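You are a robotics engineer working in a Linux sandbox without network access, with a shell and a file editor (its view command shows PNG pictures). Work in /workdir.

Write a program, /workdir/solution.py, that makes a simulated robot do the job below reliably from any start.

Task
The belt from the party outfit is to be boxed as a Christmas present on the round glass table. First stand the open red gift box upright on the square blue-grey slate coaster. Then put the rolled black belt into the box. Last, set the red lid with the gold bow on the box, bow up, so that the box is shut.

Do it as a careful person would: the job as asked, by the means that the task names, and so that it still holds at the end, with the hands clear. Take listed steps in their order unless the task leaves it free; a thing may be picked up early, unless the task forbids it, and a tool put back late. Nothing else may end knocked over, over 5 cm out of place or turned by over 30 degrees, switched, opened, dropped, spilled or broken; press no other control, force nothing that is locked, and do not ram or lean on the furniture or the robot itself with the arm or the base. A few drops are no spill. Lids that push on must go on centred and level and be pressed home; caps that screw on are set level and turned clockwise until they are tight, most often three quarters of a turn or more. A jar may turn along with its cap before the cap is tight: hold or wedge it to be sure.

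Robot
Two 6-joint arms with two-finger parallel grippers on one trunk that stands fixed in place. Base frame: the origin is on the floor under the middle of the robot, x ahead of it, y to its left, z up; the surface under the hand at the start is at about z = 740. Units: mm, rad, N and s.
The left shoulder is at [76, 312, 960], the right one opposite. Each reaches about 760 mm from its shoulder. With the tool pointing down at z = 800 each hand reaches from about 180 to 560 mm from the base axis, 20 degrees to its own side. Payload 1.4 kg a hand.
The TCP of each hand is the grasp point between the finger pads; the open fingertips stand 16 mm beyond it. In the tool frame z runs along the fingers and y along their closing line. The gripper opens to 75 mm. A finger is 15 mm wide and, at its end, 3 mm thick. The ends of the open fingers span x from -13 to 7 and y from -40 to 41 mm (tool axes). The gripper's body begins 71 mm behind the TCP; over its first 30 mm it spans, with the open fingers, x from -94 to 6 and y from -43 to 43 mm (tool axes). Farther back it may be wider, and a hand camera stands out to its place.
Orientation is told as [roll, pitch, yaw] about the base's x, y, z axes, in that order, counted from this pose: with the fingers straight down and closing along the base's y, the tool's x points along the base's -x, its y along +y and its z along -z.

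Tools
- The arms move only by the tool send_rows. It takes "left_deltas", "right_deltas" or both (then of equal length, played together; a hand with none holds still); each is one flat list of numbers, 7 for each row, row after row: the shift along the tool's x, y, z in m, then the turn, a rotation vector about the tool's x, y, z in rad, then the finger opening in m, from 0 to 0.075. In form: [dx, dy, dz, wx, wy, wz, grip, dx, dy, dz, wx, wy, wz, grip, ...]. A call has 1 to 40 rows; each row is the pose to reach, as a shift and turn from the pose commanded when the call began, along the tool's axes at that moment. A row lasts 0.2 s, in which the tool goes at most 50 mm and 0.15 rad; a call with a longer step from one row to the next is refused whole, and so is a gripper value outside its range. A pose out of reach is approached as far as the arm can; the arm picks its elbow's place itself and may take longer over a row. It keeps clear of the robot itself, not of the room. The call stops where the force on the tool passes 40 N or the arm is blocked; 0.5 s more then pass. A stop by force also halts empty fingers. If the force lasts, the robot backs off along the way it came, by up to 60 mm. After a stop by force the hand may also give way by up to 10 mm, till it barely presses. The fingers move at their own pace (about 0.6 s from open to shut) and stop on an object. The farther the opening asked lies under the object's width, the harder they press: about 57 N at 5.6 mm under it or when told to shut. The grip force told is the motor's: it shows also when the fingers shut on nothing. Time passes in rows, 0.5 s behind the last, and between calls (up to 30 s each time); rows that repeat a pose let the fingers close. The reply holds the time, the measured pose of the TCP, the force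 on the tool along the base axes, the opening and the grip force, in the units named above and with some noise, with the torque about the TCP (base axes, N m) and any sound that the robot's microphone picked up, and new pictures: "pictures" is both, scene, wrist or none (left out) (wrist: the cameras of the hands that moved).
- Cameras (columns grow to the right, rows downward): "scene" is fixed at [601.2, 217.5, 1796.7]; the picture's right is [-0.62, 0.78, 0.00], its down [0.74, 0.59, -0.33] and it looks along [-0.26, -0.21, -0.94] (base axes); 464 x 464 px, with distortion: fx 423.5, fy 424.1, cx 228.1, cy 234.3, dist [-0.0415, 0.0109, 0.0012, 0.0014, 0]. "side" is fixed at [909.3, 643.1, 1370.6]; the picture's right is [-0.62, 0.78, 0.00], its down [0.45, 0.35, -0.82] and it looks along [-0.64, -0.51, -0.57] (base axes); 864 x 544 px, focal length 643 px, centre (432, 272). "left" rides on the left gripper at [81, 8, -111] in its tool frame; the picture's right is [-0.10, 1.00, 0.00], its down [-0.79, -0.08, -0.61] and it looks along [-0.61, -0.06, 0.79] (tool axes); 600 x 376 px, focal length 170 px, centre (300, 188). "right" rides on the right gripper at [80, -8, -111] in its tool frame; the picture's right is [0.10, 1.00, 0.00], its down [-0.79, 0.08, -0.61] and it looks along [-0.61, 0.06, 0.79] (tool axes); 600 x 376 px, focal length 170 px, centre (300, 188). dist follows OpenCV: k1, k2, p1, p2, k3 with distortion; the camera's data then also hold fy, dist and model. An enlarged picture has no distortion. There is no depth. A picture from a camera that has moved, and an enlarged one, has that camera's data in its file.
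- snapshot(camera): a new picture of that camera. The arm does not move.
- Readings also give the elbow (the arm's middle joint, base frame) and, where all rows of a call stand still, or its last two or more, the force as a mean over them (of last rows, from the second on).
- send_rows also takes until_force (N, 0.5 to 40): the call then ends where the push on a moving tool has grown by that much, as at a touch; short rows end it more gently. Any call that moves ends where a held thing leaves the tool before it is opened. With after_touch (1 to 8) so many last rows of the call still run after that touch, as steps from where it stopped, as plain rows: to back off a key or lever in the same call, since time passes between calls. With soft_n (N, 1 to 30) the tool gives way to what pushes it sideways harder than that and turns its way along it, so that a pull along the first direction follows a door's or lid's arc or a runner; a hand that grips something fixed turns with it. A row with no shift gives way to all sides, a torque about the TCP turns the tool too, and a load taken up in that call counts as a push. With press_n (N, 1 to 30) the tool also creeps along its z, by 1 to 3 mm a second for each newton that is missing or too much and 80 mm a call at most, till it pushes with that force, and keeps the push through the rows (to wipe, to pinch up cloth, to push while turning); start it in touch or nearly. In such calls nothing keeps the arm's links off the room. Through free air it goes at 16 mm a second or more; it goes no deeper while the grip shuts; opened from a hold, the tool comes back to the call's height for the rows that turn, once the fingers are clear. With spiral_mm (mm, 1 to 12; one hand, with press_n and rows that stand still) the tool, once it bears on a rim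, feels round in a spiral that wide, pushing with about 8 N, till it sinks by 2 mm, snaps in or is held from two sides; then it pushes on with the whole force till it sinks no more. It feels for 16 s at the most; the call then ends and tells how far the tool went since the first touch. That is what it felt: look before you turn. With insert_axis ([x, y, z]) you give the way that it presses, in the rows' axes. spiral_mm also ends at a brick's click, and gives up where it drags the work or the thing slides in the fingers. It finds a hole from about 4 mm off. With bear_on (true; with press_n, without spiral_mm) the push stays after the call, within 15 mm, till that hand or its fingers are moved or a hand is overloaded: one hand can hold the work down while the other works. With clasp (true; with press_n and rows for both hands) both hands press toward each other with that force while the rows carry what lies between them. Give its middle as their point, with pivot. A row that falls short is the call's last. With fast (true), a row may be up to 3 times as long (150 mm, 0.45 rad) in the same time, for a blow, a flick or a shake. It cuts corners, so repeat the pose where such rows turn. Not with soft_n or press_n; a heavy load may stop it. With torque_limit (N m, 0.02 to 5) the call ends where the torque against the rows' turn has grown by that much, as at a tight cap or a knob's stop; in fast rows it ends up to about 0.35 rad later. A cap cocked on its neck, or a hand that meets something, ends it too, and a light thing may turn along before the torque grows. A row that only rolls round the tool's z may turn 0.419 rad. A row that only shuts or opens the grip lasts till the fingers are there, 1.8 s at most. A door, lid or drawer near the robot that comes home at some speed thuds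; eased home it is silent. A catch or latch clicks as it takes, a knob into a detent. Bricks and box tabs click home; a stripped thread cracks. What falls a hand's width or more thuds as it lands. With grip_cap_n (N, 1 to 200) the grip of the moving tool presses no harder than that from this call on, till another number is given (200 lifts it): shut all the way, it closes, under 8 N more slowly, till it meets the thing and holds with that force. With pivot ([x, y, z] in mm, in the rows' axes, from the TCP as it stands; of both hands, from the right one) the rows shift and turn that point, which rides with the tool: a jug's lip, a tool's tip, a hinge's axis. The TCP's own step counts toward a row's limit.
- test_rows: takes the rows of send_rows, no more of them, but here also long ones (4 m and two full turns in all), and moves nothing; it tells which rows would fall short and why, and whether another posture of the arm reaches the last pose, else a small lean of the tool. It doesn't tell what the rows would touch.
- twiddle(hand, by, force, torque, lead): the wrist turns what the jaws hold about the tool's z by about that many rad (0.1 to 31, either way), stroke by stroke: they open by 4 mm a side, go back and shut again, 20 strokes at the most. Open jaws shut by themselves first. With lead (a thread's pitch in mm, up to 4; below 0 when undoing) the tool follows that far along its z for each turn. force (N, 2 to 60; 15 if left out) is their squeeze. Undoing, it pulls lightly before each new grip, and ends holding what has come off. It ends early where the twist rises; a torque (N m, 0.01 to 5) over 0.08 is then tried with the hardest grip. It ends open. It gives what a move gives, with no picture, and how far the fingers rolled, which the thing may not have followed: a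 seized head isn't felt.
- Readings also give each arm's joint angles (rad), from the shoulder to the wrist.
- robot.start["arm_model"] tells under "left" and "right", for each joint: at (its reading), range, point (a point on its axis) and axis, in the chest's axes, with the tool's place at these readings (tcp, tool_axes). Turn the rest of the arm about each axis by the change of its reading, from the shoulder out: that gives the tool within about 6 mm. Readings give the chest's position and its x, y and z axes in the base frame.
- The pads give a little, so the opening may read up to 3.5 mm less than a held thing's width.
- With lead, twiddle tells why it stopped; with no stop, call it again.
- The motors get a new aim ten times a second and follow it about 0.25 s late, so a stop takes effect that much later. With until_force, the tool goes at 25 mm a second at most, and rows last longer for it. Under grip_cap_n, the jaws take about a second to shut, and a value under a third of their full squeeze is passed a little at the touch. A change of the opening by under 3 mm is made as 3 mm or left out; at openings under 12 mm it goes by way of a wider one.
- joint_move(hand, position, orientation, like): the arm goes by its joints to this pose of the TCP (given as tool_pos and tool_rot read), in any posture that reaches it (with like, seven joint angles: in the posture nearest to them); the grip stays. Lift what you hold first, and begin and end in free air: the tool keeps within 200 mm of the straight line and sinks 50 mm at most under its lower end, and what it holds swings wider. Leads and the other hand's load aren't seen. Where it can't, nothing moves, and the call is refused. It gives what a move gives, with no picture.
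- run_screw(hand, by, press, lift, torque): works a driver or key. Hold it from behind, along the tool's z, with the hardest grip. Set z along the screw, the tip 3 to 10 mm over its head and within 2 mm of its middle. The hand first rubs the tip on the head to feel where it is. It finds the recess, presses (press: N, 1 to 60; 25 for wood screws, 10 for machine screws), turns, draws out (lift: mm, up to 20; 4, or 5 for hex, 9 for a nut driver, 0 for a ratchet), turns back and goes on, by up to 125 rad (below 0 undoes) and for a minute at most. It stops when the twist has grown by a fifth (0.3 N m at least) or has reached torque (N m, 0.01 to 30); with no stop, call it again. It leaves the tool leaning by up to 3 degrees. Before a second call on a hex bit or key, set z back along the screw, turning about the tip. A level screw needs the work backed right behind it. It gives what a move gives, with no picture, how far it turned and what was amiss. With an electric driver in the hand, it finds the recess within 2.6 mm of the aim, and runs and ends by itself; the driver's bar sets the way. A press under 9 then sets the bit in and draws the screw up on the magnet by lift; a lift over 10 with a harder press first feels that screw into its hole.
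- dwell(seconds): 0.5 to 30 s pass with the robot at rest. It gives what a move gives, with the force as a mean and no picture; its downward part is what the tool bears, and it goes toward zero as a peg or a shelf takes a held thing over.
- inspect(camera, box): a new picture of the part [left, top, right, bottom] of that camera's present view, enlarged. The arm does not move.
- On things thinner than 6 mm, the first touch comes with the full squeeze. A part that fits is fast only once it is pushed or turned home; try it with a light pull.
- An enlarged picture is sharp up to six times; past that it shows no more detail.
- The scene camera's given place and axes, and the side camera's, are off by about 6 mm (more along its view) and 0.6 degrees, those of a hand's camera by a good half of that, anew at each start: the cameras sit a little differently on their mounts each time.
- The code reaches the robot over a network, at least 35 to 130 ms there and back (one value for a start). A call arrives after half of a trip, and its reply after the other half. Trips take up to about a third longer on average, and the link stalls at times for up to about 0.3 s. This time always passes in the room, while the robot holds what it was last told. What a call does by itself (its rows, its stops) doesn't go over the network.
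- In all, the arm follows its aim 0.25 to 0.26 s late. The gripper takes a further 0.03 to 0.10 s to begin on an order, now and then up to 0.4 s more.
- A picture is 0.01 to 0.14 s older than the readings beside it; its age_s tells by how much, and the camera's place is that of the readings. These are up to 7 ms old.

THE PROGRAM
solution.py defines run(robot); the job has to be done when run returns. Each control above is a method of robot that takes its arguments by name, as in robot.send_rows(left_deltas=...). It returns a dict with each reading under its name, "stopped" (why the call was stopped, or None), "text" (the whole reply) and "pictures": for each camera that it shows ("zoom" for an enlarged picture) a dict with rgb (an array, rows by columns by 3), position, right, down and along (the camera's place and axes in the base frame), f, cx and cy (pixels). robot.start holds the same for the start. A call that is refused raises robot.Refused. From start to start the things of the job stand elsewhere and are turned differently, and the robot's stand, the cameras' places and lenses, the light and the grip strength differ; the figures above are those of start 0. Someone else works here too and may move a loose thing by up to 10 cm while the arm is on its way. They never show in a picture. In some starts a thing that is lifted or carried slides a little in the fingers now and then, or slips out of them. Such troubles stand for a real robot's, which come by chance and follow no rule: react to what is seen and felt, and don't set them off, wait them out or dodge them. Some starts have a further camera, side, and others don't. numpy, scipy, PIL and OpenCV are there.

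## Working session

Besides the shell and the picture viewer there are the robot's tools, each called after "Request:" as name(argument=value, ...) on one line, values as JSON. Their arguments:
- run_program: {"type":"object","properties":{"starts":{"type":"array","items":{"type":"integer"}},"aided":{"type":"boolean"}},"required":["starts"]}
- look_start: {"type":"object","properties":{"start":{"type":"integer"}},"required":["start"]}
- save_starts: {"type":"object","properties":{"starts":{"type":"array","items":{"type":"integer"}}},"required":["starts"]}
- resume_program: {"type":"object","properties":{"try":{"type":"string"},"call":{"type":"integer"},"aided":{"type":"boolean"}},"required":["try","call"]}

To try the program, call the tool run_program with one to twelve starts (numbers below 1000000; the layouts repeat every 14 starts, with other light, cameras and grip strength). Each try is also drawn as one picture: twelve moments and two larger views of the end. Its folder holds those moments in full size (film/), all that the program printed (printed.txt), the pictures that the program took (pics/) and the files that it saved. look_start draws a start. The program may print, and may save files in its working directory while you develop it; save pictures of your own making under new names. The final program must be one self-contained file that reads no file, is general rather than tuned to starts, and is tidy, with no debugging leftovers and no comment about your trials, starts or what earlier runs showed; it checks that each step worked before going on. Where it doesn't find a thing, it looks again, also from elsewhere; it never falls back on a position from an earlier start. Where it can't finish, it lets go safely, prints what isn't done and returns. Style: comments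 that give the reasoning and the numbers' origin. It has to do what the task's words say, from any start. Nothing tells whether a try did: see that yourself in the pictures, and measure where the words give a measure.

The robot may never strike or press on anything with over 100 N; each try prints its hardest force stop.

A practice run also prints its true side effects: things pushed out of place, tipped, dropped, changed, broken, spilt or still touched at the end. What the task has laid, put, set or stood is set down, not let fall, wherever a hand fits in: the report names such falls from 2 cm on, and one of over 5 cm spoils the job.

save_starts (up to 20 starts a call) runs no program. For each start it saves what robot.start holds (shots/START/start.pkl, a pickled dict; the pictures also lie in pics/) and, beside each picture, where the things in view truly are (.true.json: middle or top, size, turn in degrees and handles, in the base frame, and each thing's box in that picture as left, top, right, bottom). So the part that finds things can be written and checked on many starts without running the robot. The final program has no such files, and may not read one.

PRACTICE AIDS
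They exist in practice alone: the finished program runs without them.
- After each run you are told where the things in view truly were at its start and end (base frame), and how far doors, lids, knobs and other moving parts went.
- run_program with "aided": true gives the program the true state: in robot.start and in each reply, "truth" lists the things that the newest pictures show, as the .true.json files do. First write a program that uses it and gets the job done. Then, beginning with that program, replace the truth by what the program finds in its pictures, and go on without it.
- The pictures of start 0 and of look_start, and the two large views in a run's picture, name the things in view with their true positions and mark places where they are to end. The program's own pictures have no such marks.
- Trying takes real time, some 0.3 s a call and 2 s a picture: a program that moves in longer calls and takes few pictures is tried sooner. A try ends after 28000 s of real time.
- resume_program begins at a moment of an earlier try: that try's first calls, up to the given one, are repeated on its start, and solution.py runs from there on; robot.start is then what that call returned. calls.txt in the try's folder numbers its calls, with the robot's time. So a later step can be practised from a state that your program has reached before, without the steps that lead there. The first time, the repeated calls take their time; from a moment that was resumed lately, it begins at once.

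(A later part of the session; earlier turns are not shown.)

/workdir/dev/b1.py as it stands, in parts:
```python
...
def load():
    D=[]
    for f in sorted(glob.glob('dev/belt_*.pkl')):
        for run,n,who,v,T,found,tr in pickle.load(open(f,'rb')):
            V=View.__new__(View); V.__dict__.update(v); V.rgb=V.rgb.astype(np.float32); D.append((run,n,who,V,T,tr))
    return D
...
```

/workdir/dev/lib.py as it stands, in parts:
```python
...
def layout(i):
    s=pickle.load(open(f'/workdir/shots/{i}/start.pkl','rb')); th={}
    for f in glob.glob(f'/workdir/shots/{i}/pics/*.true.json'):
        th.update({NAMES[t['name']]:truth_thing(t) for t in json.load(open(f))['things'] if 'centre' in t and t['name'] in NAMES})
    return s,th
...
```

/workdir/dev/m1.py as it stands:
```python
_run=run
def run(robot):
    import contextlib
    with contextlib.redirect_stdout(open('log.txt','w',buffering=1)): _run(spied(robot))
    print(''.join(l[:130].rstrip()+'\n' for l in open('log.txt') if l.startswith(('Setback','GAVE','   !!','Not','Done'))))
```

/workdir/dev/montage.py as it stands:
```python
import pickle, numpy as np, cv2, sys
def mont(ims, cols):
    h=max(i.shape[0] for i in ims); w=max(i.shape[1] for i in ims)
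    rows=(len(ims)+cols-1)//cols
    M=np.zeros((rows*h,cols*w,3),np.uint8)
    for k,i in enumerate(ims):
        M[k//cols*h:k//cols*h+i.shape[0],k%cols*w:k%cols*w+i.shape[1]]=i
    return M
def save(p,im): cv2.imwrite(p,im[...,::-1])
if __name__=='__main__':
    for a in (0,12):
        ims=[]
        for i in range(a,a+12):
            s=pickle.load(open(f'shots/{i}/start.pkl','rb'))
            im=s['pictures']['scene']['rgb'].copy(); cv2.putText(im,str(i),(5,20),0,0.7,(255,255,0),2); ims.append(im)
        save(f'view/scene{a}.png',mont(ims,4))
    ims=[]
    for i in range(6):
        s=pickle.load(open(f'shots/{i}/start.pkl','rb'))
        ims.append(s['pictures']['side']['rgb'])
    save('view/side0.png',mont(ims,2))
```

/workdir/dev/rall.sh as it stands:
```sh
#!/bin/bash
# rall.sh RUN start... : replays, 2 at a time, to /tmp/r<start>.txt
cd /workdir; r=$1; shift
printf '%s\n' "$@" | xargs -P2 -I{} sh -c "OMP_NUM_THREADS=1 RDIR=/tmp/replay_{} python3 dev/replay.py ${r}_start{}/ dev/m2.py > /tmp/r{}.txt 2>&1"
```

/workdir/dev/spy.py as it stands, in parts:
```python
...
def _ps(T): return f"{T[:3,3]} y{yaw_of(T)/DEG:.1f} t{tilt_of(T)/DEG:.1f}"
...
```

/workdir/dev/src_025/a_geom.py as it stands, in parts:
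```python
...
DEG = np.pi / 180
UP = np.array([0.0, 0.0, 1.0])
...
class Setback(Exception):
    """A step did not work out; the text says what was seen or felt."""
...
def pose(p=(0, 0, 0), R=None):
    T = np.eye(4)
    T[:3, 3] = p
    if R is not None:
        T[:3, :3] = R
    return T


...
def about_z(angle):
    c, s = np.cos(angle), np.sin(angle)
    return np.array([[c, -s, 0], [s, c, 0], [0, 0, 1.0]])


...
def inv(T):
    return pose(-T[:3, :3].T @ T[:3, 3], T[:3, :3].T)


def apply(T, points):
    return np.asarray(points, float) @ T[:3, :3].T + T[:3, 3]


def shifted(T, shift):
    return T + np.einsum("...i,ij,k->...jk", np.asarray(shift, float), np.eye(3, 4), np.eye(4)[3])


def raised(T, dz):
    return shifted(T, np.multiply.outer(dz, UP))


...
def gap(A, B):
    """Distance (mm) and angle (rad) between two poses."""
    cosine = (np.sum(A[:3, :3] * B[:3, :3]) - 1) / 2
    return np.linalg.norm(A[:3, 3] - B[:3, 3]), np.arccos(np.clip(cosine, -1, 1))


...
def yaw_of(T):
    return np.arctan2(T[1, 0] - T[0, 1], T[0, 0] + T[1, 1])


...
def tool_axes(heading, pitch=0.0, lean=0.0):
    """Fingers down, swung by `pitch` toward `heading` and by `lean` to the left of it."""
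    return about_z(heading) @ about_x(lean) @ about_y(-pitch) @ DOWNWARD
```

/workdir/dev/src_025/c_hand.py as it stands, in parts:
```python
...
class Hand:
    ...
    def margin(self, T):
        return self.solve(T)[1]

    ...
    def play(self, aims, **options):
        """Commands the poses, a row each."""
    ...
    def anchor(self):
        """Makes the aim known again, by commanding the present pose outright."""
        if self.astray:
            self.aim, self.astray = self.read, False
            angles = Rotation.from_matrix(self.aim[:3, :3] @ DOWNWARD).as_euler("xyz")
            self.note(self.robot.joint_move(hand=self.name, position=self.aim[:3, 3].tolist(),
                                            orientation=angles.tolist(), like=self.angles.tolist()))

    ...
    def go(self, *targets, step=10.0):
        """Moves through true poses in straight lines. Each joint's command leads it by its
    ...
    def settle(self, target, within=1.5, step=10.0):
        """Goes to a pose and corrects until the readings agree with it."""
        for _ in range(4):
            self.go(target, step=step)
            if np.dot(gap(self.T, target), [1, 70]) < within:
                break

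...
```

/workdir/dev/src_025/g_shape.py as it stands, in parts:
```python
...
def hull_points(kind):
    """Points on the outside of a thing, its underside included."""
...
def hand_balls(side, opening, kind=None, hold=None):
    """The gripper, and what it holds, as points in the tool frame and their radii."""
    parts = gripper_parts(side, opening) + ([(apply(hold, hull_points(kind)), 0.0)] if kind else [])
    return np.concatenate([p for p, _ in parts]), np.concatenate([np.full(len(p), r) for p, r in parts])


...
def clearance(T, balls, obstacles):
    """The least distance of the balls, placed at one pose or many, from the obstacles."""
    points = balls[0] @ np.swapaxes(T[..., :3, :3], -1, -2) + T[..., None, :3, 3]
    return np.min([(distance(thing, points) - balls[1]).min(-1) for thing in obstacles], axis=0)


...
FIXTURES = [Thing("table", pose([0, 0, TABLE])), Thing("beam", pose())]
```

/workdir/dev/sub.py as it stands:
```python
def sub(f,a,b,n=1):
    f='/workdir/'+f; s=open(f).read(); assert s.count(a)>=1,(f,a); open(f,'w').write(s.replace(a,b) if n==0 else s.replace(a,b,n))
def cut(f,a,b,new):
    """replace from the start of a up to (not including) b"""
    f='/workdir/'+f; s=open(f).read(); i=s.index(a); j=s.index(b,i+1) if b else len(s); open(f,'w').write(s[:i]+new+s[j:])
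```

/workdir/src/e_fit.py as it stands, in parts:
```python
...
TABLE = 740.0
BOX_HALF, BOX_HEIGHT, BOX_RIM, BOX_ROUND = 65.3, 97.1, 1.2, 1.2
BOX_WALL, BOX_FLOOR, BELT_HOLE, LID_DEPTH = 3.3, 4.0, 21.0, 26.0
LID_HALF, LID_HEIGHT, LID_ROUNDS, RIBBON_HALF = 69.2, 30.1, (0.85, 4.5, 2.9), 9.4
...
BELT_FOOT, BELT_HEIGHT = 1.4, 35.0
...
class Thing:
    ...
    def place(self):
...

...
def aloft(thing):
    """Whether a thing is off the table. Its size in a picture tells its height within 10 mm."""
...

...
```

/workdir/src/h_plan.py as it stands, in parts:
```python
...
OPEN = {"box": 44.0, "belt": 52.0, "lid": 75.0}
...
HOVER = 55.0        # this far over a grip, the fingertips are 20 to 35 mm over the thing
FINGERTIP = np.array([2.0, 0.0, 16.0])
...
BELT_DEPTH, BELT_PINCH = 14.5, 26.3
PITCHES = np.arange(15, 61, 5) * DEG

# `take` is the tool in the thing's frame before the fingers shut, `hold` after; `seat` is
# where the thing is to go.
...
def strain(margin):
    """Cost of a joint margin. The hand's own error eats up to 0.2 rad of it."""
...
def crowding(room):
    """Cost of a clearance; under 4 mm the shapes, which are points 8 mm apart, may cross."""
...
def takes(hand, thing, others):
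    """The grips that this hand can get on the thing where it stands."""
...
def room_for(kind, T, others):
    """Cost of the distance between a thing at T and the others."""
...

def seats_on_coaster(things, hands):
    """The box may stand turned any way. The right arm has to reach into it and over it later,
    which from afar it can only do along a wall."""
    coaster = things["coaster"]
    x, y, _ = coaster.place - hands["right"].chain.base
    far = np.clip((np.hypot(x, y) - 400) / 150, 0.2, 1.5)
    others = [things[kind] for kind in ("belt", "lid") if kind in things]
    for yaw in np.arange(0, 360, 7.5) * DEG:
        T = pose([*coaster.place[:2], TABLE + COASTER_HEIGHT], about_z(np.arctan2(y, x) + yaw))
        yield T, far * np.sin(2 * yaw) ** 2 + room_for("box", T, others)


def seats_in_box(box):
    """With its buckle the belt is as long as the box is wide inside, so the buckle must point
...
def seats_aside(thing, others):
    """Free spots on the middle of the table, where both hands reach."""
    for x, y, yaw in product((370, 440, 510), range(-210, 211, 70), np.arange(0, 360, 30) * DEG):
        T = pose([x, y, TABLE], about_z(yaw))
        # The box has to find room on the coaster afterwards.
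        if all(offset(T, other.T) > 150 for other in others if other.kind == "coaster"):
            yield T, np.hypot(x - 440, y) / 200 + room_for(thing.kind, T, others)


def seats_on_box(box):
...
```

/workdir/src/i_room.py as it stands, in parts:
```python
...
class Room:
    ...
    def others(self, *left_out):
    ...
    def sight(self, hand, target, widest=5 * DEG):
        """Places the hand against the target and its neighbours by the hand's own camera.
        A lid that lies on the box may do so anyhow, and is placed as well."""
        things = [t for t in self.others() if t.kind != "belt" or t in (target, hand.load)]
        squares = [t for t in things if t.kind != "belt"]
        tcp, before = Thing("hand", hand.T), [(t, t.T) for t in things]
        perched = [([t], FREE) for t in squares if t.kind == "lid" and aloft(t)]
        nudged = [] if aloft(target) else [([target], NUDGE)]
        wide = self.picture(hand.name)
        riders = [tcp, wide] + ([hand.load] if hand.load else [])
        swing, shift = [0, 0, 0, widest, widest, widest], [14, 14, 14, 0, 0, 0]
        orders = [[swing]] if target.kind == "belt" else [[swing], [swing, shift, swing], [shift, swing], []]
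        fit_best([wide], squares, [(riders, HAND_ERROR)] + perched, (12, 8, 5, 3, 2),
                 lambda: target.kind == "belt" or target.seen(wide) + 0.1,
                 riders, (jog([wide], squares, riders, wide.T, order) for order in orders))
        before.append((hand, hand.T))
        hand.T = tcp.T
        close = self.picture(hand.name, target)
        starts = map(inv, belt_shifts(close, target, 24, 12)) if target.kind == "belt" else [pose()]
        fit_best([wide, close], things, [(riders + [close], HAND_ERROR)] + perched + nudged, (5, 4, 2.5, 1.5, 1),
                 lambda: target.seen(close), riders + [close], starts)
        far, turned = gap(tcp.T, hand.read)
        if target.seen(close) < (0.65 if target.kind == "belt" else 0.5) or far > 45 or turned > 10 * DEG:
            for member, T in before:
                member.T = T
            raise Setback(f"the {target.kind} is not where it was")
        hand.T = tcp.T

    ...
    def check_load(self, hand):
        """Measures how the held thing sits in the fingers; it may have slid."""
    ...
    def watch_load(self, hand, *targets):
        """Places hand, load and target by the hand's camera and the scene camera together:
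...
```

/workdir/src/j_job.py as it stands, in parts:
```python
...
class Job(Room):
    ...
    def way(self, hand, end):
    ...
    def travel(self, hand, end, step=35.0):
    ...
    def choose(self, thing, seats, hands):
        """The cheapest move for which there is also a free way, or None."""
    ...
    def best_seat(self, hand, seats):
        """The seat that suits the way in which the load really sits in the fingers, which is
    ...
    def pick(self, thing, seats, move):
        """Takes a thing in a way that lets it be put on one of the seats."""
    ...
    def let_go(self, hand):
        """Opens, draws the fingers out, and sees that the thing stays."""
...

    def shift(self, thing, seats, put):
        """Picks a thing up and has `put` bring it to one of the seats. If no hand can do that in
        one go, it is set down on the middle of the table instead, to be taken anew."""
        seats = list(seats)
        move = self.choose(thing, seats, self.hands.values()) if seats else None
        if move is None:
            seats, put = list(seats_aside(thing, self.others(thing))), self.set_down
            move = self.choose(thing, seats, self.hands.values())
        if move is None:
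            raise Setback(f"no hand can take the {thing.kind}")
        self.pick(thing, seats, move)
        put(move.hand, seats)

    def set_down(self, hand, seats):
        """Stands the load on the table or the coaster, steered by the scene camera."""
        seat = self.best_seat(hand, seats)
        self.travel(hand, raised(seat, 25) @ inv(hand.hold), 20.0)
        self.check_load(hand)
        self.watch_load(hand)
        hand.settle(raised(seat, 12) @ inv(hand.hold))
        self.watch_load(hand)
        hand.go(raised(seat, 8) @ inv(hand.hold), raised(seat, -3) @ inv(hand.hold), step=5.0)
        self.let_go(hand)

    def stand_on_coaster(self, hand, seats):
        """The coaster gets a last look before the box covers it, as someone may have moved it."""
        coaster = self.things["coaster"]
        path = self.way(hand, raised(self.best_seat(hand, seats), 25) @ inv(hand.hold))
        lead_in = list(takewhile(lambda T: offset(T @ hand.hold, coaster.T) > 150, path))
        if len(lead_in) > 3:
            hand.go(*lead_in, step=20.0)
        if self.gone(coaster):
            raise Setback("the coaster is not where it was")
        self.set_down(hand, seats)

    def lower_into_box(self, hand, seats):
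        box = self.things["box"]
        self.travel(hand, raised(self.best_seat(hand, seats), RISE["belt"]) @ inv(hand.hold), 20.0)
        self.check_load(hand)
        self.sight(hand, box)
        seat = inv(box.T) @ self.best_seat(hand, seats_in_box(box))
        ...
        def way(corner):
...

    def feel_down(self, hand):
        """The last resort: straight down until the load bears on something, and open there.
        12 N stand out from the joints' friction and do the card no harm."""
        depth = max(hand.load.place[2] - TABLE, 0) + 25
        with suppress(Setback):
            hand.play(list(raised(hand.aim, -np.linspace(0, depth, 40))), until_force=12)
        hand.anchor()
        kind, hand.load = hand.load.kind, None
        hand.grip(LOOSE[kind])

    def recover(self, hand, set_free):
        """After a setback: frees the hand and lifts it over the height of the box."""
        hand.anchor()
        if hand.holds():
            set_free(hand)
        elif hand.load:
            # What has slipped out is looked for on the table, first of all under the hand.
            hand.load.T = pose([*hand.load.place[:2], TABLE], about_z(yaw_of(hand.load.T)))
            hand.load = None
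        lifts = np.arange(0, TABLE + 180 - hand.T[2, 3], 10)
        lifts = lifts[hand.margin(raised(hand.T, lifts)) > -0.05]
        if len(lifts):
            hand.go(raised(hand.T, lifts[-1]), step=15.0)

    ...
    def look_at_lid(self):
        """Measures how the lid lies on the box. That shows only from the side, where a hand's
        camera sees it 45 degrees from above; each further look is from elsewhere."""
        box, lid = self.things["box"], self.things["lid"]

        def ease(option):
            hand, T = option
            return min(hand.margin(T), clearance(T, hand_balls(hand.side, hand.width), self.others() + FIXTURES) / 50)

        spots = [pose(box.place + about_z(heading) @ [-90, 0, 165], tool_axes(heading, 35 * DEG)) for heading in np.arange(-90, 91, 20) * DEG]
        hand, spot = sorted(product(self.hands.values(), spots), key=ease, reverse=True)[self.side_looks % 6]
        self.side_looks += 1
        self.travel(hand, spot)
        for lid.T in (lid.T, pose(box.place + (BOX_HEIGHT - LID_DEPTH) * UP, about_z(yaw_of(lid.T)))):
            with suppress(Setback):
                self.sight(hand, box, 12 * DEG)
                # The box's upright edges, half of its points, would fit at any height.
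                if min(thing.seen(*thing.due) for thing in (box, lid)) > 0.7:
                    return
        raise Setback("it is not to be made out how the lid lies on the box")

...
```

```bash
cd /workdir && cat > /tmp/p3.py <<'E'
exec(open('/workdir/dev/sub.py').read())
F='src/i_room.py'
sub(F,'[(t, t.T) for t in things]\n','[(member, member.T) for member in things + [hand]]\n')
sub(F,'''        before.append((hand, hand.T))
''','')
F='src/j_job.py'
sub(F,'''        for lid.T in (lid.T, pose(box.place + (BOX_HEIGHT - LID_DEPTH) * UP, about_z(yaw_of(lid.T)))):
''','''        for guess in (lid.T, pose(box.place + (BOX_HEIGHT - LID_DEPTH) * UP, about_z(yaw_of(lid.T)))):
            lid.T = guess
''')
E
python3 /tmp/p3.py; time dev/rall.sh 025 22 19 20 21 23 24; for s in 22 19 20 21 23 24; do echo == $s; grep -v " go " /tmp/r$s.txt | grep -A1 -E "lid:|DIVERG|Error|Setback" | grep -E "check_load|track|watch_load|load \[|DIVERG|Error|Setback|examine lid" | cut -c1-200 | tail -14; done
```

```text
== 22
DIVERGED at 73 snapshot recorded inspect
== 19
 78 check_load d [ 0.2 -0.1  0.1] [-0.   0.1  0.2] w35.5 | bel:213of230 box:28of71 [414.4  87.3 845.1] y-90.2 t0.5 true [411.0, 70.0, 863.0] y-90.0 t1 foot 842.0
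 85 check_load d [-0.   0.1 -0. ] [-0.  -0.  -0.1] w35.5 | bel:160of169 box:33of51 [415.4  86.2 795.1] y-90.8 t0.7 true [412.0, 71.0, 813.0] y-90.0 t1 foot 793.0
107 check_load d [-0.3  0.   0.9] [-0.1  0.   0.3] w16.8 | lid:137of163 box:0of48 [576.6 -31.8 740.3] y45.5 t0.1 true [574.0, -33.0, 766.0] y45.0 t0 foot 740.0
110 check_load d [ 0.  0. -0.] [ 0. -0. -0.] w16.8 | lid:128of152 box:40of81 [578.7 -31.4 768.5] y45.5 t0.3 true [576.0, -33.0, 792.0] y45.0 t0 foot 766.0
112 check_load d [-0.1  0.   0. ] [ 0.   0.  -0.1] w16.8 | lid:135of162 box:0of54 [420.5  66.4 877.8] y46.4 t8.6 true [418.0, 60.0, 901.0] y46.0 t9 foot 860.0
114 watch_load r dE [ 0.4 -3.1 -2.9] 0.6 E [  8.4 -10.5 -16. ] [-1.4  4.2  0.4] | lid:50of50/135of162 box:28of37/44of44 sp [0.5 0.8 0.9 0.8 0.4 0.3]
      load [420.8  63.5 874.9] y46.0 t8.9 true [418.0, 60.0, 901.0] y46.0 t9 foot 860.0 | box [420.7  78.3 743.9] y-43.5 t0.1 true [417.0, 78.0, 793.0] y46.0 t0 foot 744.0 | rel [ 10.2 -10.5 131.1] y8
120 watch_load r dE [-0.4  0.8  0.2] 0.4 E [  8.   -9.8 -16.1] [-1.4  4.6  0.2] | lid:56of60/130of156 box:34of40/36of36 sp [0.6 0.9 0.8 0.9 0.3 0.3]
      load [419.7  68.3 867.7] y46.7 t9.3 true [417.0, 64.0, 894.0] y46.0 t10 foot 852.0 | box [420.3  77.8 743.9] y-43.5 t0.1 true [417.0, 78.0, 793.0] y46.0 t0 foot 744.0 | rel [  6.1  -7.2 123.8] y
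123 watch_load r dE [-0.7  0.7 -0.4] 0.2 E [  7.3  -9.1 -16.6] [-1.5  4.7  0.1] | lid:56of60/129of155 box:36of40/34of34 sp [0.6 0.9 0.8 1.  0.3 0.4]
      load [419.6  69.5 866.8] y46.9 t9.6 true [417.0, 65.0, 894.0] y46.0 t10 foot 851.0 | box [420.2  77.8 743.9] y-43.5 t0.0 true [417.0, 78.0, 793.0] y46.0 t0 foot 744.0 | rel [  5.2  -6.4 123. ] y
129 check_load d [ 0.9  0.8 -0.6] [-0.2  0.2 -0.3] w16.8 | lid:86of95 box:0of29 [419.   81.  813.1] y46.3 t0.3 true [418.0, 79.0, 842.0] y47.0 t1 foot 815.0
132 track True lid [419.2  81.  814.4] y46.5 t0.3 true [418.0, 79.0, 841.0] y46.0 t0 foot 815.0 | lid:94of106 box:0of14
135 examine lid scene [420.8  78.4 814.7] y46.6 t0.3 | 0.86 of 117
== 20
 37 watch_load l dE [-1.9 -0.1 -2.8] 1.4 E [-10.1   6.7  -0.5] [-1.4 -1.2 -1.9] | lid:0of0/7of21 box:198of203/169of180 sp [0.5 0.3 1.3 0.2 0.2 0.1]
      load [340.9   6.  762.1] y-42.8 t2.1 true [351.0, -6.0, 812.0] y47.0 t2 foot 761.0
 43 watch_load l dE [-2.  -1.2  2.3] 0.4 E [-12.1   5.6   2. ] [-1.3 -1.3 -1.5] | lid:0of0/27of29 box:188of193/167of180 sp [0.3 0.3 0.8 0.2 0.2 0.1]
      load [341.5   1.  757.1] y-44.0 t0.4 true [352.0, -10.0, 805.0] y46.0 t0 foot 756.0
 80 check_load d [ 0.1 -0.2  0.1] [-0.1  0.   0.3] w35.9 | bel:193of220 box:2of65 [334.8  11.2 847.1] y-85.0 t0.6 true [347.0, -16.0, 865.0] y-85.0 t1 foot 845.0
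 87 check_load d [0.2 0.  0.1] [ 0.1  0.  -0.1] w35.9 | bel:146of165 box:44of63 [334.2  11.7 797. ] y-85.2 t0.5 true [347.0, -17.0, 815.0] y-85.0 t1 foot 795.0
108 check_load d [ 1.1  0.2 -1. ] [-0.1  0.1  2. ] w16.1 | lid:136of164 [ 556.7 -137.4  739.3] y9.3 t0.2 true [567.0, -147.0, 766.0] y-170.0 t0 foot 740.0
110 check_load d [ -0.2  -0.  -12.5] [ 0.2 -1.   4.6] w14.7 | lid:143of171 [ 553.1 -138.7  744.7] y14.1 t0.1 true [563.0, -148.0, 771.0] y-166.0 t0 foot 745.0
Setback: the lid has slid to the very fingertips.
DIVERGED at 109 snapshot recorded inspect
== 21
 91 check_load d [ 0.2 -0.5  0.2] [-0.1 -0.1  0.1] w37.0 | bel:194of222 box:0of68 [346.3 186.2 844.9] y-78.6 t0.7 true [347.0, 164.0, 863.0] y-78.0 t1 foot 842.0
 98 check_load d [-0.1  0.3 -0.1] [ 0.1  0.  -2.7] w37.0 | bel:139of149 box:19of49 [347.7 187.4 795.2] y-81.7 t0.4 true [347.0, 164.0, 814.0] y-78.0 t1 foot 794.0
122 check_load d [-1.2  0.3 -1.3] [-0.1  0.1  4.8] w15.9 | lid:149of168 [622.8  37.1 740.2] y-5.3 t0.2 true [623.0, 30.0, 766.0] y175.0 t0 foot 740.0
125 check_load d [ 0.1 -0.   0. ] [ 0.1 -0.1  0. ] w15.9 | lid:150of168 [621.6  37.5 762.6] y-5.3 t0.2 true [621.0, 31.0, 787.0] y175.0 t0 foot 761.0
127 check_load d [-0.2 -0.1  0.1] [ 0.2 -0.1  0.5] w15.9 | lid:141of166 box:18of24 [358.1 164.6 881.6] y-31.3 t8.5 true [359.0, 154.0, 908.0] y149.0 t8 foot 868.0
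129 watch_load l dE [ 2.7 -1.2  1.4] 0.3 E [1.5 2.5 5. ] [-1.1 -2.2 -0.5] | lid:87of93/143of166 box:65of86/19of24 sp [0.6 0.7 0.9 0.6 0.7 0.4]
      load [361.  163.3 883. ] y-31.2 t8.4 true [359.0, 154.0, 908.0] y149.0 t8 foot 868.0 | box [354.2 174.8 744. ] y-32.0 t0.1 true [353.0, 169.0, 793.0] y-122.0 t0 foot 744.0 | rel [ 11.9  -5.9 139
134 watch_load l dE [-1.2 -0.7 -1. ] 0.4 E [0.4 1.7 3.8] [-1.  -1.8 -0.4] | lid:84of92/142of166 box:67of74/36of37 sp [0.5 0.6 0.8 0.5 0.6 0.3]
      load [354.9 165.3 866.5] y-32.0 t9.1 true [353.0, 156.0, 893.0] y149.0 t9 foot 852.0 | box [354.9 174.9 744. ] y-31.7 t0.1 true [353.0, 169.0, 793.0] y-122.0 t0 foot 744.0 | rel [  5.   -7.9 122
140 watch_load l dE [ 0.9 -0.5  0.4] 0.2 E [1.3 1.3 4.2] [-1.2 -1.7 -0.3] | lid:93of102/147of167 box:64of72/36of36 sp [0.5 0.7 1.  0.6 0.6 0.3]
      load [356.1 167.1 868.8] y-31.6 t9.4 true [355.0, 157.0, 895.0] y149.0 t9 foot 853.0 | box [355.6 174.5 744. ] y-31.7 t0.2 true [353.0, 169.0, 793.0] y-122.0 t0 foot 744.0 | rel [  4.2  -5.6 124
146 check_load d [ 1.1 -0.4 -0.1] [0.1 0.  0.4] w15.7 | lid:116of137 box:0of15 [353.8 176.  814.3] y-31.5 t0.3 true [351.0, 172.0, 841.0] y148.0 t0 foot 815.0
149 track True lid [353.4 175.8 814.4] y-31.7 t0.3 true [351.0, 172.0, 841.0] y148.0 t0 foot 815.0 | lid:139of154
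152 examine lid scene [351.8 177.5 814.1] y-31.9 t1.0 | 0.95 of 111
== 23
 77 check_load d [-0.2  0.1 -0.1] [ 0.1  0.  -0. ] w34.8 | bel:213of232 box:67of83 [322.6 205.1 848.1] y-75.6 t0.3 true [325.0, 184.0, 866.0] y-75.0 t0 foot 847.0
 84 check_load d [-0.1  0.2 -0. ] [ 0.1  0.1 -0.1] w34.8 | bel:174of184 box:32of54 [323.2 205.7 797.5] y-75.9 t0.3 true [326.0, 185.0, 816.0] y-76.0 t0 foot 797.0
109 check_load d [ 3.3  0.8 -0.8] [ 0.3 -0.9  9.3] w15.2 | lid:141of168 [577.7 -22.1 740.5] y137.0 t0.4 true [578.0, -28.0, 766.0] y-43.0 t0 foot 740.0
112 check_load d [ 0.  -0.1 -0. ] [-0.   0.  -0.2] w15.2 | lid:139of166 [577.5 -22.5 766.6] y136.7 t0.3 true [578.0, -28.0, 791.0] y-43.0 t0 foot 764.0
114 check_load d [-0. -0.  0.] [-0.   0.1 -0.2] w15.2 | lid:139of165 box:2of14 [329.2 181.1 880.8] y150.8 t8.4 true [331.0, 172.0, 905.0] y-29.0 t8 foot 866.0
116 watch_load l dE [ 3.7 -1.  -1.7] 0.3 E [ 6.2  9.2 -8.5] [-0.6  2.5  4.2] | lid:60of60/138of165 box:31of39/14of14 sp [0.8 0.9 1.1 0.6 0.9 0.3]
      load [333.2 180.  879.1] y150.7 t8.3 true [331.0, 172.0, 905.0] y-29.0 t8 foot 866.0 | box [327.2 190.4 743.9] y-28.8 t0.1 true [324.0, 186.0, 793.0] y-29.0 t0 foot 744.0 | rel [ 10.2  -6.2 135.
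120 watch_load l dE [0.4 1.2 0.2] 0.3 E [ 6.4 10.6 -8. ] [-0.7  2.5  3.9] | lid:57of57/138of165 box:30of38/25of25 sp [0.7 0.8 1.1 0.7 0.7 0.3]
      load [329.2 183.  866.8] y151.5 t9.2 true [328.0, 174.0, 893.0] y-28.0 t9 foot 852.0 | box [327.2 190.3 743.9] y-28.8 t0.1 true [324.0, 186.0, 793.0] y-29.0 t0 foot 744.0 | rel [  5.1  -5.4 122.
123 watch_load l dE [ 0.2  0.4 -0.1] 0.1 E [ 7.  12.5 -8.1] [-0.9  2.7  3.9] | lid:58of58/139of165 box:29of37/22of22 sp [0.7 0.9 1.1 0.7 0.8 0.3]
      load [330.  181.4 867.2] y151.0 t9.0 true [328.0, 173.0, 894.0] y-29.0 t9 foot 853.0 | box [327.2 190.4 743.9] y-28.7 t0.1 true [324.0, 186.0, 793.0] y-29.0 t0 foot 744.0 | rel [  6.7  -6.4 123.
129 check_load d [-0.3 -1.8 -0.4] [-0.1 -0.1 -0.3] w15.2 | lid:91of99 box:11of13 [326.7 194.5 813.3] y150.6 t0.3 true [324.0, 187.0, 841.0] y-29.0 t0 foot 815.0
132 track True lid [327.3 195.1 814.5] y150.7 t0.3 true [324.0, 187.0, 841.0] y-29.0 t0 foot 815.0 | lid:106of116
135 examine lid scene [326.1 191.7 816.1] y150.7 t0.8 | 0.96 of 117
== 24
 44 watch_load l dE [ 0.  -0.7 -0. ] 0.1 E [  7.8  16.4 -15.8] [1.9 6.4 1.8] | lid:0of0/0of8 box:154of154/157of165 sp [0.5 0.4 3.2 1.9 1.8 0.3]
      load [419.6 126.3 755.4] y49.9 t0.2 true [416.0, 126.0, 804.0] y50.0 t0 foot 755.0
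 76 check_load d [-0.   0.1 -0. ] [ 0.1  0.1 -0. ] w35.8 | bel:196of230 box:14of68 [412.5 134.8 847.1] y-87.3 t0.4 true [410.0, 118.0, 865.0] y-86.0 t1 foot 845.0
 83 check_load d [ 0.3 -0.2  0.2] [-0.1  0.   0.2] w35.8 | bel:136of146 box:40of48 [410.2 133.4 793.7] y-87.1 t1.2 true [407.0, 117.0, 812.0] y-86.0 t1 foot 792.0
Setback: the fingers did not get down beside the lid.
109 examine lid scene no [728.6 -45.8 740. ] y31.5 t0.0 | lid:7of112 box:0of256
110 examine lid scene no [418.9 126.1 828.1] y49.6 t0.0 | lid:0of176
DIVERGED at 112 snapshot recorded inspect
real	0m47.418s
user	1m25.329s
sys	0m1.665s
```

```bash
cd /workdir && grep -n -B3 -A3 "did not get down" runs/025_start24/log.txt | cut -c1-200; OMP_NUM_THREADS=1 timeout 550 python3 dev/h4.py
```

```text
 0 box[577 167] coa[418 142] bel[ 329 -223] lid[ 517 -132] | ...---.. | -..RR... | ........
     R belt [ 258. -214.] yaw -99 room 43 takes [1, 8]
     R belt [ 256. -279.] yaw -99 room 40 takes [0, 7]
 1 box[549 232] coa[361  90] bel[ 435 -134] lid[ 631 -112] | .....-.. | -.-..... | ........
 2 box[580 236] coa[463  52] bel[ 474 -219] lid[701 -30] | .....-.. | ........ | XX.-...X
     X lid [774. -10.] yaw -139 room 130 takes [0, 0]
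     X lid [740.  40.] yaw -139 room 88 takes [0, 0]
     X lid [774. -71.] yaw -139 room 164 takes [0, 0]
 3 box[456 216] coa[301 -16] bel[ 411 -260] lid[641 -91] | ........ | ........ | X......X
     X lid [711. -54.] yaw 110 room 229 takes [0, 0]
     X lid [ 721. -116.] yaw 110 room 249 takes [0, 0]
 4 box[500 133] coa[339 179] bel[ 322 -232] lid[554 -98] | ..--.-.. | ...oX... | ........
     X belt [ 230. -269.] yaw -101 room 14 takes [0, 0]
 5 box[560 175] coa[419  77] bel[ 435 -243] lid[574 -32] | ...----. | ........ | ..--....
 6 box[479 196] coa[354 -11] bel[ 277 -218] lid[ 567 -147] | ........ | .-.---.. | ..-.....
 7 box[531 282] coa[354 168] bel[ 438 -208] lid[624  31] | ....-... | ........ | ........
 8 box[682 201] coa[383 243] bel[ 437 -108] lid[654  -1] | .....--- | o....oRR | ........
     R belt [ 463. -182.] yaw -126 room 125 takes [0, 39]
     R belt [ 516. -146.] yaw -126 room 62 takes [0, 39]
 9 box[533 193] coa[325 185] bel[ 345 -208] lid[578 -28] | ...----. | ....-... | ........
10 box[612 170] coa[416 126] bel[ 366 -194] lid[727 -45] | ...--.-. | ........ | XX.....X
     X lid [824. -36.] yaw -148 room 265 takes [0, 0]
     X lid [776.  14.] yaw -148 room 198 takes [0, 0]
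     X lid [788. -95.] yaw -148 room 274 takes [0, 0]
11 box[548 157] coa[359 209] bel[ 394 -102] lid[564 -37] | ...----- | -.....R- | ........
     R belt [ 432. -184.] yaw -152 room 59 takes [0, 32]
12 box[695 159] coa[386 128] bel[ 321 -237] lid[ 525 -152] | ........ | ....R..- | ........
     R belt [ 253. -284.] yaw 89 room 40 takes [0, 11]
13 box[675 183] coa[461 133] bel[ 416 -242] lid[ 576 -214] | ....-... | -...ooo- | ........
```

```bash
cd /workdir && grep -h "!! moved" runs/0{1,2}*/log.txt runs/0{1,2}*/printed.txt 2>/dev/null | cut -c1-130 | sort -u | head -60; cat shots/10/pics/000_scene.true.json | head -c 1500; cat > dev/h6.py <<'E'
exec(open('/workdir/dev/lib.py').read())
class Rb: Refused=Exception
s,th=layout(0); r=Rb(); r.start=s; J=Job(r)
print('lid: rows x, cols yaw 0..170; y=-200,-120,-40,40')
for x in range(640,800,15):
    print(x,'  '.join(''.join('.' if any(takes(h,Thing('lid',pose([x,y,740],about_z(a*DEG))),[]) for h in J.hands.values()) else 'X' for a in range(0,180,15)) for y in (-200,-120,-40,40)))
E
python3 dev/h6.py
```

```text
   !! moved 19 box [549.0, 232.0, 788.0] [549.0, 138.0, 789.0] yaw 158.0 159.0 tilt 0 [[191.0, 439.0, 992.0], [190.0, -440.0, 990.
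   !! moved 19 box [577.0, 167.0, 788.0] [668.0, 163.0, 789.0] yaw -95.0 -96.0 tilt 0 [[188.0, 440.0, 991.0], [190.0, -440.0, 990.
   !! moved 19 box [675.0, 183.0, 788.0] [637.0, 133.0, 789.0] yaw -84.0 -85.0 tilt 0 [[190.0, 441.0, 989.0], [190.0, -440.0, 992.
   !! moved 19 box [682.0, 201.0, 788.0] [737.0, 213.0, 789.0] yaw -56.0 -56.0 tilt 0 [[189.0, 441.0, 990.0], [189.0, -440.0, 991.
   !! moved 19 box [695.0, 159.0, 788.0] [727.0, 89.0, 789.0] yaw -29.0 -28.0 tilt 0 [[190.0, 439.0, 991.0], [189.0, -439.0, 990.0
   !! moved 21 box [531.0, 282.0, 788.0] [572.0, 236.0, 789.0] yaw -20.0 -20.0 tilt 0 [[190.0, 439.0, 990.0], [189.0, -440.0, 990.
   !! moved 26 box [548.0, 157.0, 788.0] [578.0, 220.0, 789.0] yaw -104.0 -104.0 tilt 0 [[190.0, 440.0, 990.0], [190.0, -441.0, 99
   !! moved 52 belt [378.0, -206.0, 759.0] [428.0, -233.0, 759.0] yaw -47.0 -46.0 tilt 1 [[188.0, 453.0, 976.0], [191.0, -440.0, 9
   !! moved 91 lid [578.0, -28.0, 766.0] [497.0, -17.0, 766.0] yaw -52.0 -51.0 tilt 0 [[191.0, 452.0, 987.0], [190.0, -439.0, 991.
   !! moved 96 lid [624.0, 31.0, 766.0] [551.0, 57.0, 766.0] yaw -180.0 180.0 tilt 0 [[605.0, 33.0, 851.0], [167.0, -424.0, 992.0]
   !! moved 99 lid [564.0, -37.0, 766.0] [592.0, -83.0, 766.0] yaw 174.0 171.0 tilt 0 [[189.0, 452.0, 991.0], [190.0, -441.0, 990.
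{"time_s": 0.0, "things": [{"name": "gift box", "centre": [612.0, 170.0, 788.0], "size": [131.0, 131.0, 97.0], "yaw": 56.0, "tilt": 0, "foot_top_z": [740.0, 837.0], "box": [273, 150, 352, 233]}, {"name": "slate coaster", "centre": [416.0, 126.0, 742.0], "size": [95.0, 95.0, 4.0], "yaw": 0.0, "tilt": 0, "foot_top_z": [740.0, 744.0], "box": [211, 191, 251, 229]}, {"name": "rolled belt", "centre": [378.0, -206.0, 759.0], "size": [124.0, 86.0, 38.0], "yaw": -47.0, "tilt": 1, "foot_top_z": [739.0, 778.0], "box": [182, 316, 225, 362]}, {"name": "gift box", "top": [612.0, 170.0, 744.0], "size": [124.0, 124.0], "yaw": 56.0}, {"name": "gift box lid", "centre": [727.0, -45.0, 766.0], "size": [139.0, 139.0, 52.0], "yaw": -148.0, "tilt": 0, "foot_top_z": [740.0, 792.0], "box": [315, 245, 396, 322]}]}lid: rows x, cols yaw 0..170; y=-200,-120,-40,40
640 ............  ............  ............  ............
655 ............  ............  ............  ............
670 ............  ............  ............  ............
685 ............  ............  ............  ............
700 ............  ............  ............  ............
715 ......X.....  ......XX....  ......XX....  ....XX......
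730 ......X.....  ......XX....  .....XXXX...  ...XXXX.....
745 .....XXX....  .....XXXX...  ....XXXXXX..  ..XXXXX.....
760 .....XXX....  .....XXXX...  XXXXXXXXXXXX  XXXXXXXXXXXX
775 ....XXXXX...  ...XXXXXXXX.  XXXXXXXXXXXX  XXXXXXXXXXXX
790 ...XXXXXXX..  XXXXXXXXXXXX  XXXXXXXXXXXX  XXXXXXXXXXXX
```

View /workdir/shots/10/pics/000_scene.png

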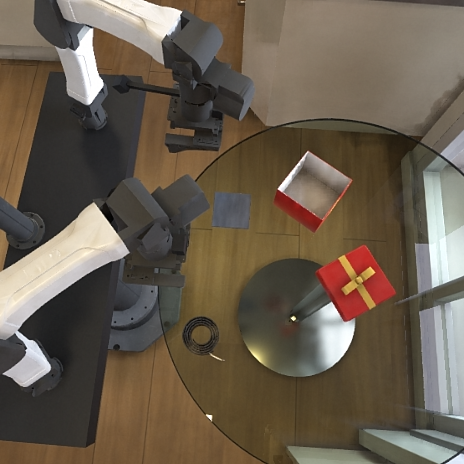

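```bash
cd /workdir && cat > dev/h6.py <<'E'
exec(open('/workdir/dev/lib.py').read())
class Rb: Refused=Exception
s,th=layout(0); r=Rb(); r.start=s; J=Job(r)
def ok(k,x,y,a): return '.' if any(takes(h,Thing(k,pose([x,y,740],about_z(a*DEG))),[]) for h in J.hands.values()) else 'X'
print('box y=0,80,160,240,320')
for x in range(700,830,20): print(x,'  '.join(''.join(ok('box',x,y,a) for a in range(0,90,15)) for y in (0,80,160,240,320)))
print('belt y=-340,-260,-180,-100,-20')
for x in list(range(240,300,20))+list(range(460,640,30)): print(x,'  '.join(''.join(ok('belt',x,y,a) for a in range(0,360,20)) for y in (-340,-260,-180,-100,-20)))
E
python3 dev/h6.py
```

```text
box y=0,80,160,240,320
700 ......  ......  ......  ......  ......
720 ......  ......  ......  ......  ......
740 .XX.XX  ......  ......  ......  ......
760 XXXXXX  ..X..X  ......  ......  ......
780 XXXXXX  XXXXXX  ..X...  ......  ......
800 XXXXXX  XXXXXX  XXXXXX  X.XX.X  X..X..
820 XXXXXX  XXXXXX  XXXXXX  XXXXXX  XXXXXX
belt y=-340,-260,-180,-100,-20
240 .....XXXXXXX......  ......XXXXXXX.....  .......XXXXXX.....  .......XXXX.......  ........XXX.......
260 .........X........  .........X........  ..................  ..................  ..................
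280 ..................  ..................  ..................  ..................  ..................
460 ..................  ..................  ..................  ..................  ..................
490 ..................  ..................  ..................  ..................  ..................
520 ..................  ..................  ..................  ..................  ..................
550 ..................  ..................  ..................  ..................  ..................
580 ..................  ..................  ..................  ..................  ..................
610 ..................  ..................  ..................  .X................  XXXXXXXXXXXXXXXXXX
```

```bash
cd /workdir && cat > dev/h7.py <<'E'
exec(open('/workdir/dev/lib.py').read())
from multiprocessing import Pool
cv2.setNumThreads(1)
class Rb: Refused=Exception
def seats_of(kind,th,J): return list({'box':lambda:seats_on_coaster(th,J.hands),'belt':lambda:seats_in_box(th['box']),'lid':lambda:seats_on_box(th['box'])}[kind]())
def one(i):
    # random layouts in the range of the known ones
    rng=np.random.default_rng(1000+i); s,_=layout(0); r=Rb(); r.start=s; J=Job(r)
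    R={'box':((450,740),(90,290)),'coaster':((300,470),(-20,250)),'belt':((270,520),(-290,-90)),'lid':((500,750),(-220,40))}
    while True:
        th={k:Thing(k,pose([rng.uniform(*x),rng.uniform(*y),740],about_z(rng.uniform(0,6.283)))) for k,(x,y) in R.items()}
        J.things=th; big=Thing('box',th['coaster'].T)
        if all(clearance(t.T,(hull_points(k),0),J.others(t))>25 for k,t in th.items()) and all(gap(big.T,th[k].T)[0]>175 for k in('belt','lid')): break
    out=f'{i:3d} '+' '.join(f'{k[:3]}{np.round(t.place[:2]).astype(int)}y{yaw_of(t.T)/DEG:.0f}' for k,t in th.items()); res=[]
    for kind in ('box','belt','lid'):
        o=''
        for n in range(4):
            seats=seats_of(kind,th,J); m=J.choose(th[kind],seats,J.hands.values())
            if m: o+=f'{m.hand.name[0]}{m.cost:.1f}'; break
            m=J.choose(th[kind],list(seats_aside(th[kind],J.others(th[kind]))),J.hands.values())
            if not m: o+='X'; break
            o+='R'; th[kind].T=m.seat
        res.append(o)
        if not m: break
        th[kind].T=m.seat
        if kind=='belt': del th['belt']
    return out+' | '+' '.join(res)
if __name__=='__main__':
  with Pool(2) as P:
    L=list(P.imap(one,range(int(sys.argv[1]))))
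  print(len(L)); print('\n'.join(l for l in L if 'R' in l.split('|')[1] or 'X' in l.split('|')[1] or any(float(x[1:])>6.5 for x in l.split('|')[1].split())))
E
time OMP_NUM_THREADS=1 timeout 570 python3 dev/h7.py 200; grep -h -E "sight|watch_load" runs/02[35]*/log.txt | grep -oE "dE \[[^]]*\]" | tr -d '[]' | awk '{print int(($4<0?-$4:$4)/2)*2}' | sort -n | uniq -c
```

```text
200
  0 box[601 211]y170 coa[335 123]y69 bel[ 340 -139]y-161 lid[716 -11]y89 | l0.4 l3.5 X
 22 box[700 230]y58 coa[421 184]y53 bel[ 509 -136]y1 lid[698 -15]y-32 | l0.6 Rl3.8 l2.2
 27 box[663 122]y56 coa[442 233]y-39 bel[ 480 -125]y-132 lid[ 631 -203]y-144 | l0.5 Rl3.4 r1.6
 39 box[702 186]y-161 coa[430 169]y-41 bel[ 437 -158]y-86 lid[ 623 -134]y-137 | l0.6 l8.5 r1.3
 55 box[666 258]y-174 coa[455 152]y-164 bel[ 283 -191]y15 lid[ 509 -189]y-100 | l0.4 l6.8 r1.3
 56 box[717 115]y166 coa[399 181]y-76 bel[ 341 -226]y-149 lid[ 627 -101]y-169 | l1.1 Rl3.5 r1.3
 60 box[653 204]y-58 coa[464 109]y-53 bel[ 392 -239]y-47 lid[737 -64]y129 | l0.4 r3.8 X
 63 box[729 251]y107 coa[462 103]y-142 bel[ 486 -275]y-54 lid[ 745 -166]y-100 | l0.7 r3.7 X
 66 box[571 223]y10 coa[362 194]y-103 bel[ 389 -134]y164 lid[749 -99]y-61 | l0.3 l3.5 X
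 70 box[516 204]y-24 coa[384  31]y-126 bel[ 477 -189]y-96 lid[748   9]y152 | l0.3 r3.4 X
 73 box[476 130]y30 coa[339 221]y-46 bel[ 520 -258]y-130 lid[739   2]y-92 | l0.3 r9.6 X
 78 box[691 185]y89 coa[444 139]y-82 bel[ 307 -235]y30 lid[536 -30]y-118 | l0.9 r8.5 r1.3
 80 box[713 261]y-159 coa[381 249]y128 bel[ 513 -223]y71 lid[707  26]y7 | l0.7 Rl3.8 r2.5
 81 box[579 276]y121 coa[340 229]y76 bel[ 439 -258]y-18 lid[732 -64]y-105 | l0.3 Rl3.5 r7.5
 82 box[729 228]y72 coa[388  -8]y90 bel[ 391 -276]y-159 lid[740 -78]y72 | l0.8 r3.5 r6.7
 83 box[562 185]y81 coa[369 237]y-117 bel[ 332 -200]y-58 lid[ 674 -166]y30 | l0.3 Rl3.5 r1.5
 84 box[623 112]y-10 coa[435 188]y19 bel[ 321 -257]y133 lid[ 586 -215]y-10 | l0.4 Rl3.5 r1.4
 90 box[680 123]y55 coa[440 207]y65 bel[ 360 -249]y70 lid[ 594 -188]y36 | l0.6 Rl3.5 r1.5
 93 box[601 175]y139 coa[431 192]y142 bel[ 364 -240]y-122 lid[ 677 -116]y176 | l0.3 Rl3.5 r1.5
116 box[721 208]y-167 coa[459 180]y-34 bel[ 450 -116]y-49 lid[616 -25]y89 | l0.7 l10.0 l1.9
120 box[616 122]y24 coa[371  73]y-77 bel[ 330 -252]y0 lid[727 -99]y-64 | l0.4 r3.5 X
124 box[502 178]y13 coa[381  28]y164 bel[ 424 -221]y-136 lid[750   3]y-159 | l0.3 r3.5 X
134 box[602 159]y25 coa[376 233]y132 bel[ 287 -242]y-90 lid[ 527 -159]y58 | l0.3 Rl3.5 r1.4
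135 box[712 228]y-174 coa[399 197]y-57 bel[ 434 -255]y45 lid[ 595 -150]y-172 | l0.7 Rl3.8 r1.3
142 box[719 254]y-95 coa[437 160]y-171 bel[ 377 -274]y-38 lid[ 531 -178]y100 | l0.8 r7.3 r1.4
147 box[628 231]y-134 coa[345 144]y-86 bel[ 424 -270]y24 lid[731  18]y-46 | l0.4 r3.5 Rr1.2
151 box[668 119]y-144 coa[366 226]y74 bel[ 441 -247]y155 lid[ 672 -132]y-113 | l0.6 Rl3.5 r2.0
154 box[583  95]y117 coa[362 241]y84 bel[ 471 -197]y162 lid[ 649 -168]y-10 | l0.3 Rl3.5 r1.4
163 box[525 269]y-105 coa[383 169]y-77 bel[ 381 -166]y-0 lid[ 730 -197]y81 | l0.3 l3.9 X
182 box[670 160]y-124 coa[403  79]y-41 bel[ 490 -290]y-65 lid[ 700 -103]y-81 | l0.5 r3.4 X
185 box[684 248]y9 coa[338 236]y77 bel[ 286 -250]y44 lid[562 -82]y136 | l0.6 Rl3.8 r1.4
187 box[695 151]y113 coa[437 200]y-86 bel[363 -99]y42 lid[ 727 -100]y-89 | l0.6 l3.8 X
195 box[646 123]y-33 coa[385 238]y103 bel[ 478 -266]y70 lid[ 667 -159]y-94 | l0.5 Rl3.8 r2.6
    246 0
     53 2
     39 4
     21 6
      7 8
      1 10
      2 12
real	0m49.484s
user	1m36.286s
sys	0m0.918s
```

```bash
cd /workdir && cat > /tmp/p4.py <<'E'
exec(open('/workdir/dev/sub.py').read())
F='src/h_plan.py'
sub(F,'PITCHES = np.arange(15, 61, 5) * DEG\n','''PITCHES = np.arange(15, 61, 5) * DEG
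MIDDLE = pose([440, 0, TABLE])      # where both hands reach best
''')
sub(F,'yield T, np.hypot(x - 440, y) / 200 +','yield T, gap(T, MIDDLE)[0] / 200 +')
sub(F,'''def seats_on_coaster(''','''def best_pull(thing, hands, others):
    """The shift that brings a thing which can't be taken to where it best can."""
    def cost(pull):
        there = Thing(thing.kind, shifted(thing.T, pull))
        grip = min((grip[2] for hand in hands for grip in takes(hand, there, others)), default=50)
        return grip + gap(there.T, MIDDLE)[0] / 100 + sum(room_for(thing.kind, shifted(thing.T, s * pull), others) for s in (0.5, 1))

    return min((about_z(angle) @ [80, 0, 0] for angle in np.arange(0, 360, 30) * DEG), key=cost)


def touches(hand, thing, pull, others):
    """Tool poses in the thing's frame, with their cost, from which the fingertips can pull it
    along: standing in the belt's middle, or pressing on the lid's top with about 5 N."""
    spots = {"belt": [(0, 0, BELT_HEIGHT - 9)], "lid": product((-45, 45), (-45, 45), [LID_HEIGHT - 2]), "box": []}[thing.kind]
    balls = hand_balls(hand.side, 0.0)
    for spot, pitch, veer in product(spots, PITCHES, np.arange(-60, 61, 30) * DEG):
        x, y, _ = apply(thing.T, spot) - hand.chain.base
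        T = pose(apply(thing.T, spot), tool_axes(np.arctan2(y, x) + veer, pitch)) @ pose(-FINGERTIP)
        ends = np.array([T, shifted(T, pull)])
        cost = strain(min(hand.margin(ends).min(), hand.margin(raised(ends, HOVER)).min()))
        if np.isfinite(cost):
            room = min(clearance(ends, balls, others + FIXTURES).min(), clearance(raised(T, 16), balls, [thing]))
            yield inv(thing.T) @ T, cost + crowding(room)


def seats_on_coaster(''')
F='src/j_job.py'
cut(F,'    def shift(self','    def stand_on_coaster(','''    def shift(self, thing, seats, put):
        """Picks a thing up and has `put` bring it to one of the seats. If no hand can well do that
        in one go, the thing is first set down on the middle of the table, or else slid nearer."""
        seats = list(seats)
        move = self.choose(thing, seats, self.hands.values())
        if move is None or move.cost > 7:
            aside = list(seats_aside(thing, self.others(thing)))
            relay = self.choose(thing, aside, self.hands.values())
            if relay and (move is None or relay.cost < move.cost - 4):
                move, seats, put = relay, aside, self.set_down
        if move is None:
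            return self.slide(thing)
        self.pick(thing, seats, move)
        put(move.hand, seats)

    def slide(self, thing):
        others = self.others(thing)
        pull = best_pull(thing, self.hands.values(), others)
        ways = [(cost, hand, touch) for hand in self.hands.values() for touch, cost in touches(hand, thing, pull, others) if np.isfinite(cost)]
        if not ways or aloft(thing):
            raise Setback(f"no hand can take the {thing.kind}")
        _, hand, touch = min(ways, key=lambda way: way[0])
        hand.opening = OPEN[thing.kind]         # shut fingers would hide the thing from the camera
        self.travel(hand, raised(thing.T @ touch, HOVER))
        self.sight(hand, thing, 12 * DEG)
        hand.settle(raised(thing.T @ touch, HOVER - 18))
        self.sight(hand, thing, 3 * DEG)
        hand.grip(0.0)
        touch, thing.T = thing.T @ touch, shifted(thing.T, pull)
        hand.go(touch, shifted(touch, pull), step=6.0)
        hand.go(raised(shifted(touch, pull), HOVER))

    def set_down(self, hand, seats):
        """Stands the load on the table or the coaster, steered by the scene camera."""
        seat = self.best_seat(hand, seats)
        self.travel(hand, raised(seat, 25) @ inv(hand.hold), 20.0)
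        self.check_load(hand)
        if hand.load.kind == "belt":            # too small for that camera to tell its height
            hand.go(raised(seat, 12) @ inv(hand.hold))
            return self.feel_down(hand)
        self.watch_load(hand)
        hand.settle(raised(seat, 12) @ inv(hand.hold))
        self.watch_load(hand)
        hand.go(raised(seat, 8) @ inv(hand.hold), raised(seat, -3) @ inv(hand.hold), step=5.0)
        self.let_go(hand)

''')
cut(F,'    def feel_down(self','    def recover(self','''    def feel_down(self, hand):
        """Goes straight down until the load bears on something, and lets go there.
        8 N stand out from the joints' friction and do the card no harm."""
        depth = max(hand.load.place[2] - TABLE, 0) + 25
        with suppress(Setback):
            hand.play(list(raised(hand.aim, -np.linspace(0, depth, 30))), until_force=8)
        hand.anchor()
        self.let_go(hand)

''')
E
python3 /tmp/p4.py
cat > dev/t1.py <<'E'

# forced detours: slide the belt and the lid once, relay each thing once
_shift=Job.shift; FORCED=set()
def _forced(s,thing,seats,put):
    k=thing.kind
    if k!='box' and (k,'slide') not in FORCED:
        FORCED.add((k,'slide')); print('FORCE slide',k,_ps(thing.T)); s.slide(thing); print('   expected',_ps(thing.T)); return
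    if (k,'relay') not in FORCED:
        FORCED.add((k,'relay')); print('FORCE relay',k); return _shift(s,thing,[],None)
    return _shift(s,thing,seats,put)
Job.shift=_forced
E
dev/build.sh dev/spy.py dev/t1.py dev/m1.py && echo ok
```

```text
ok
```

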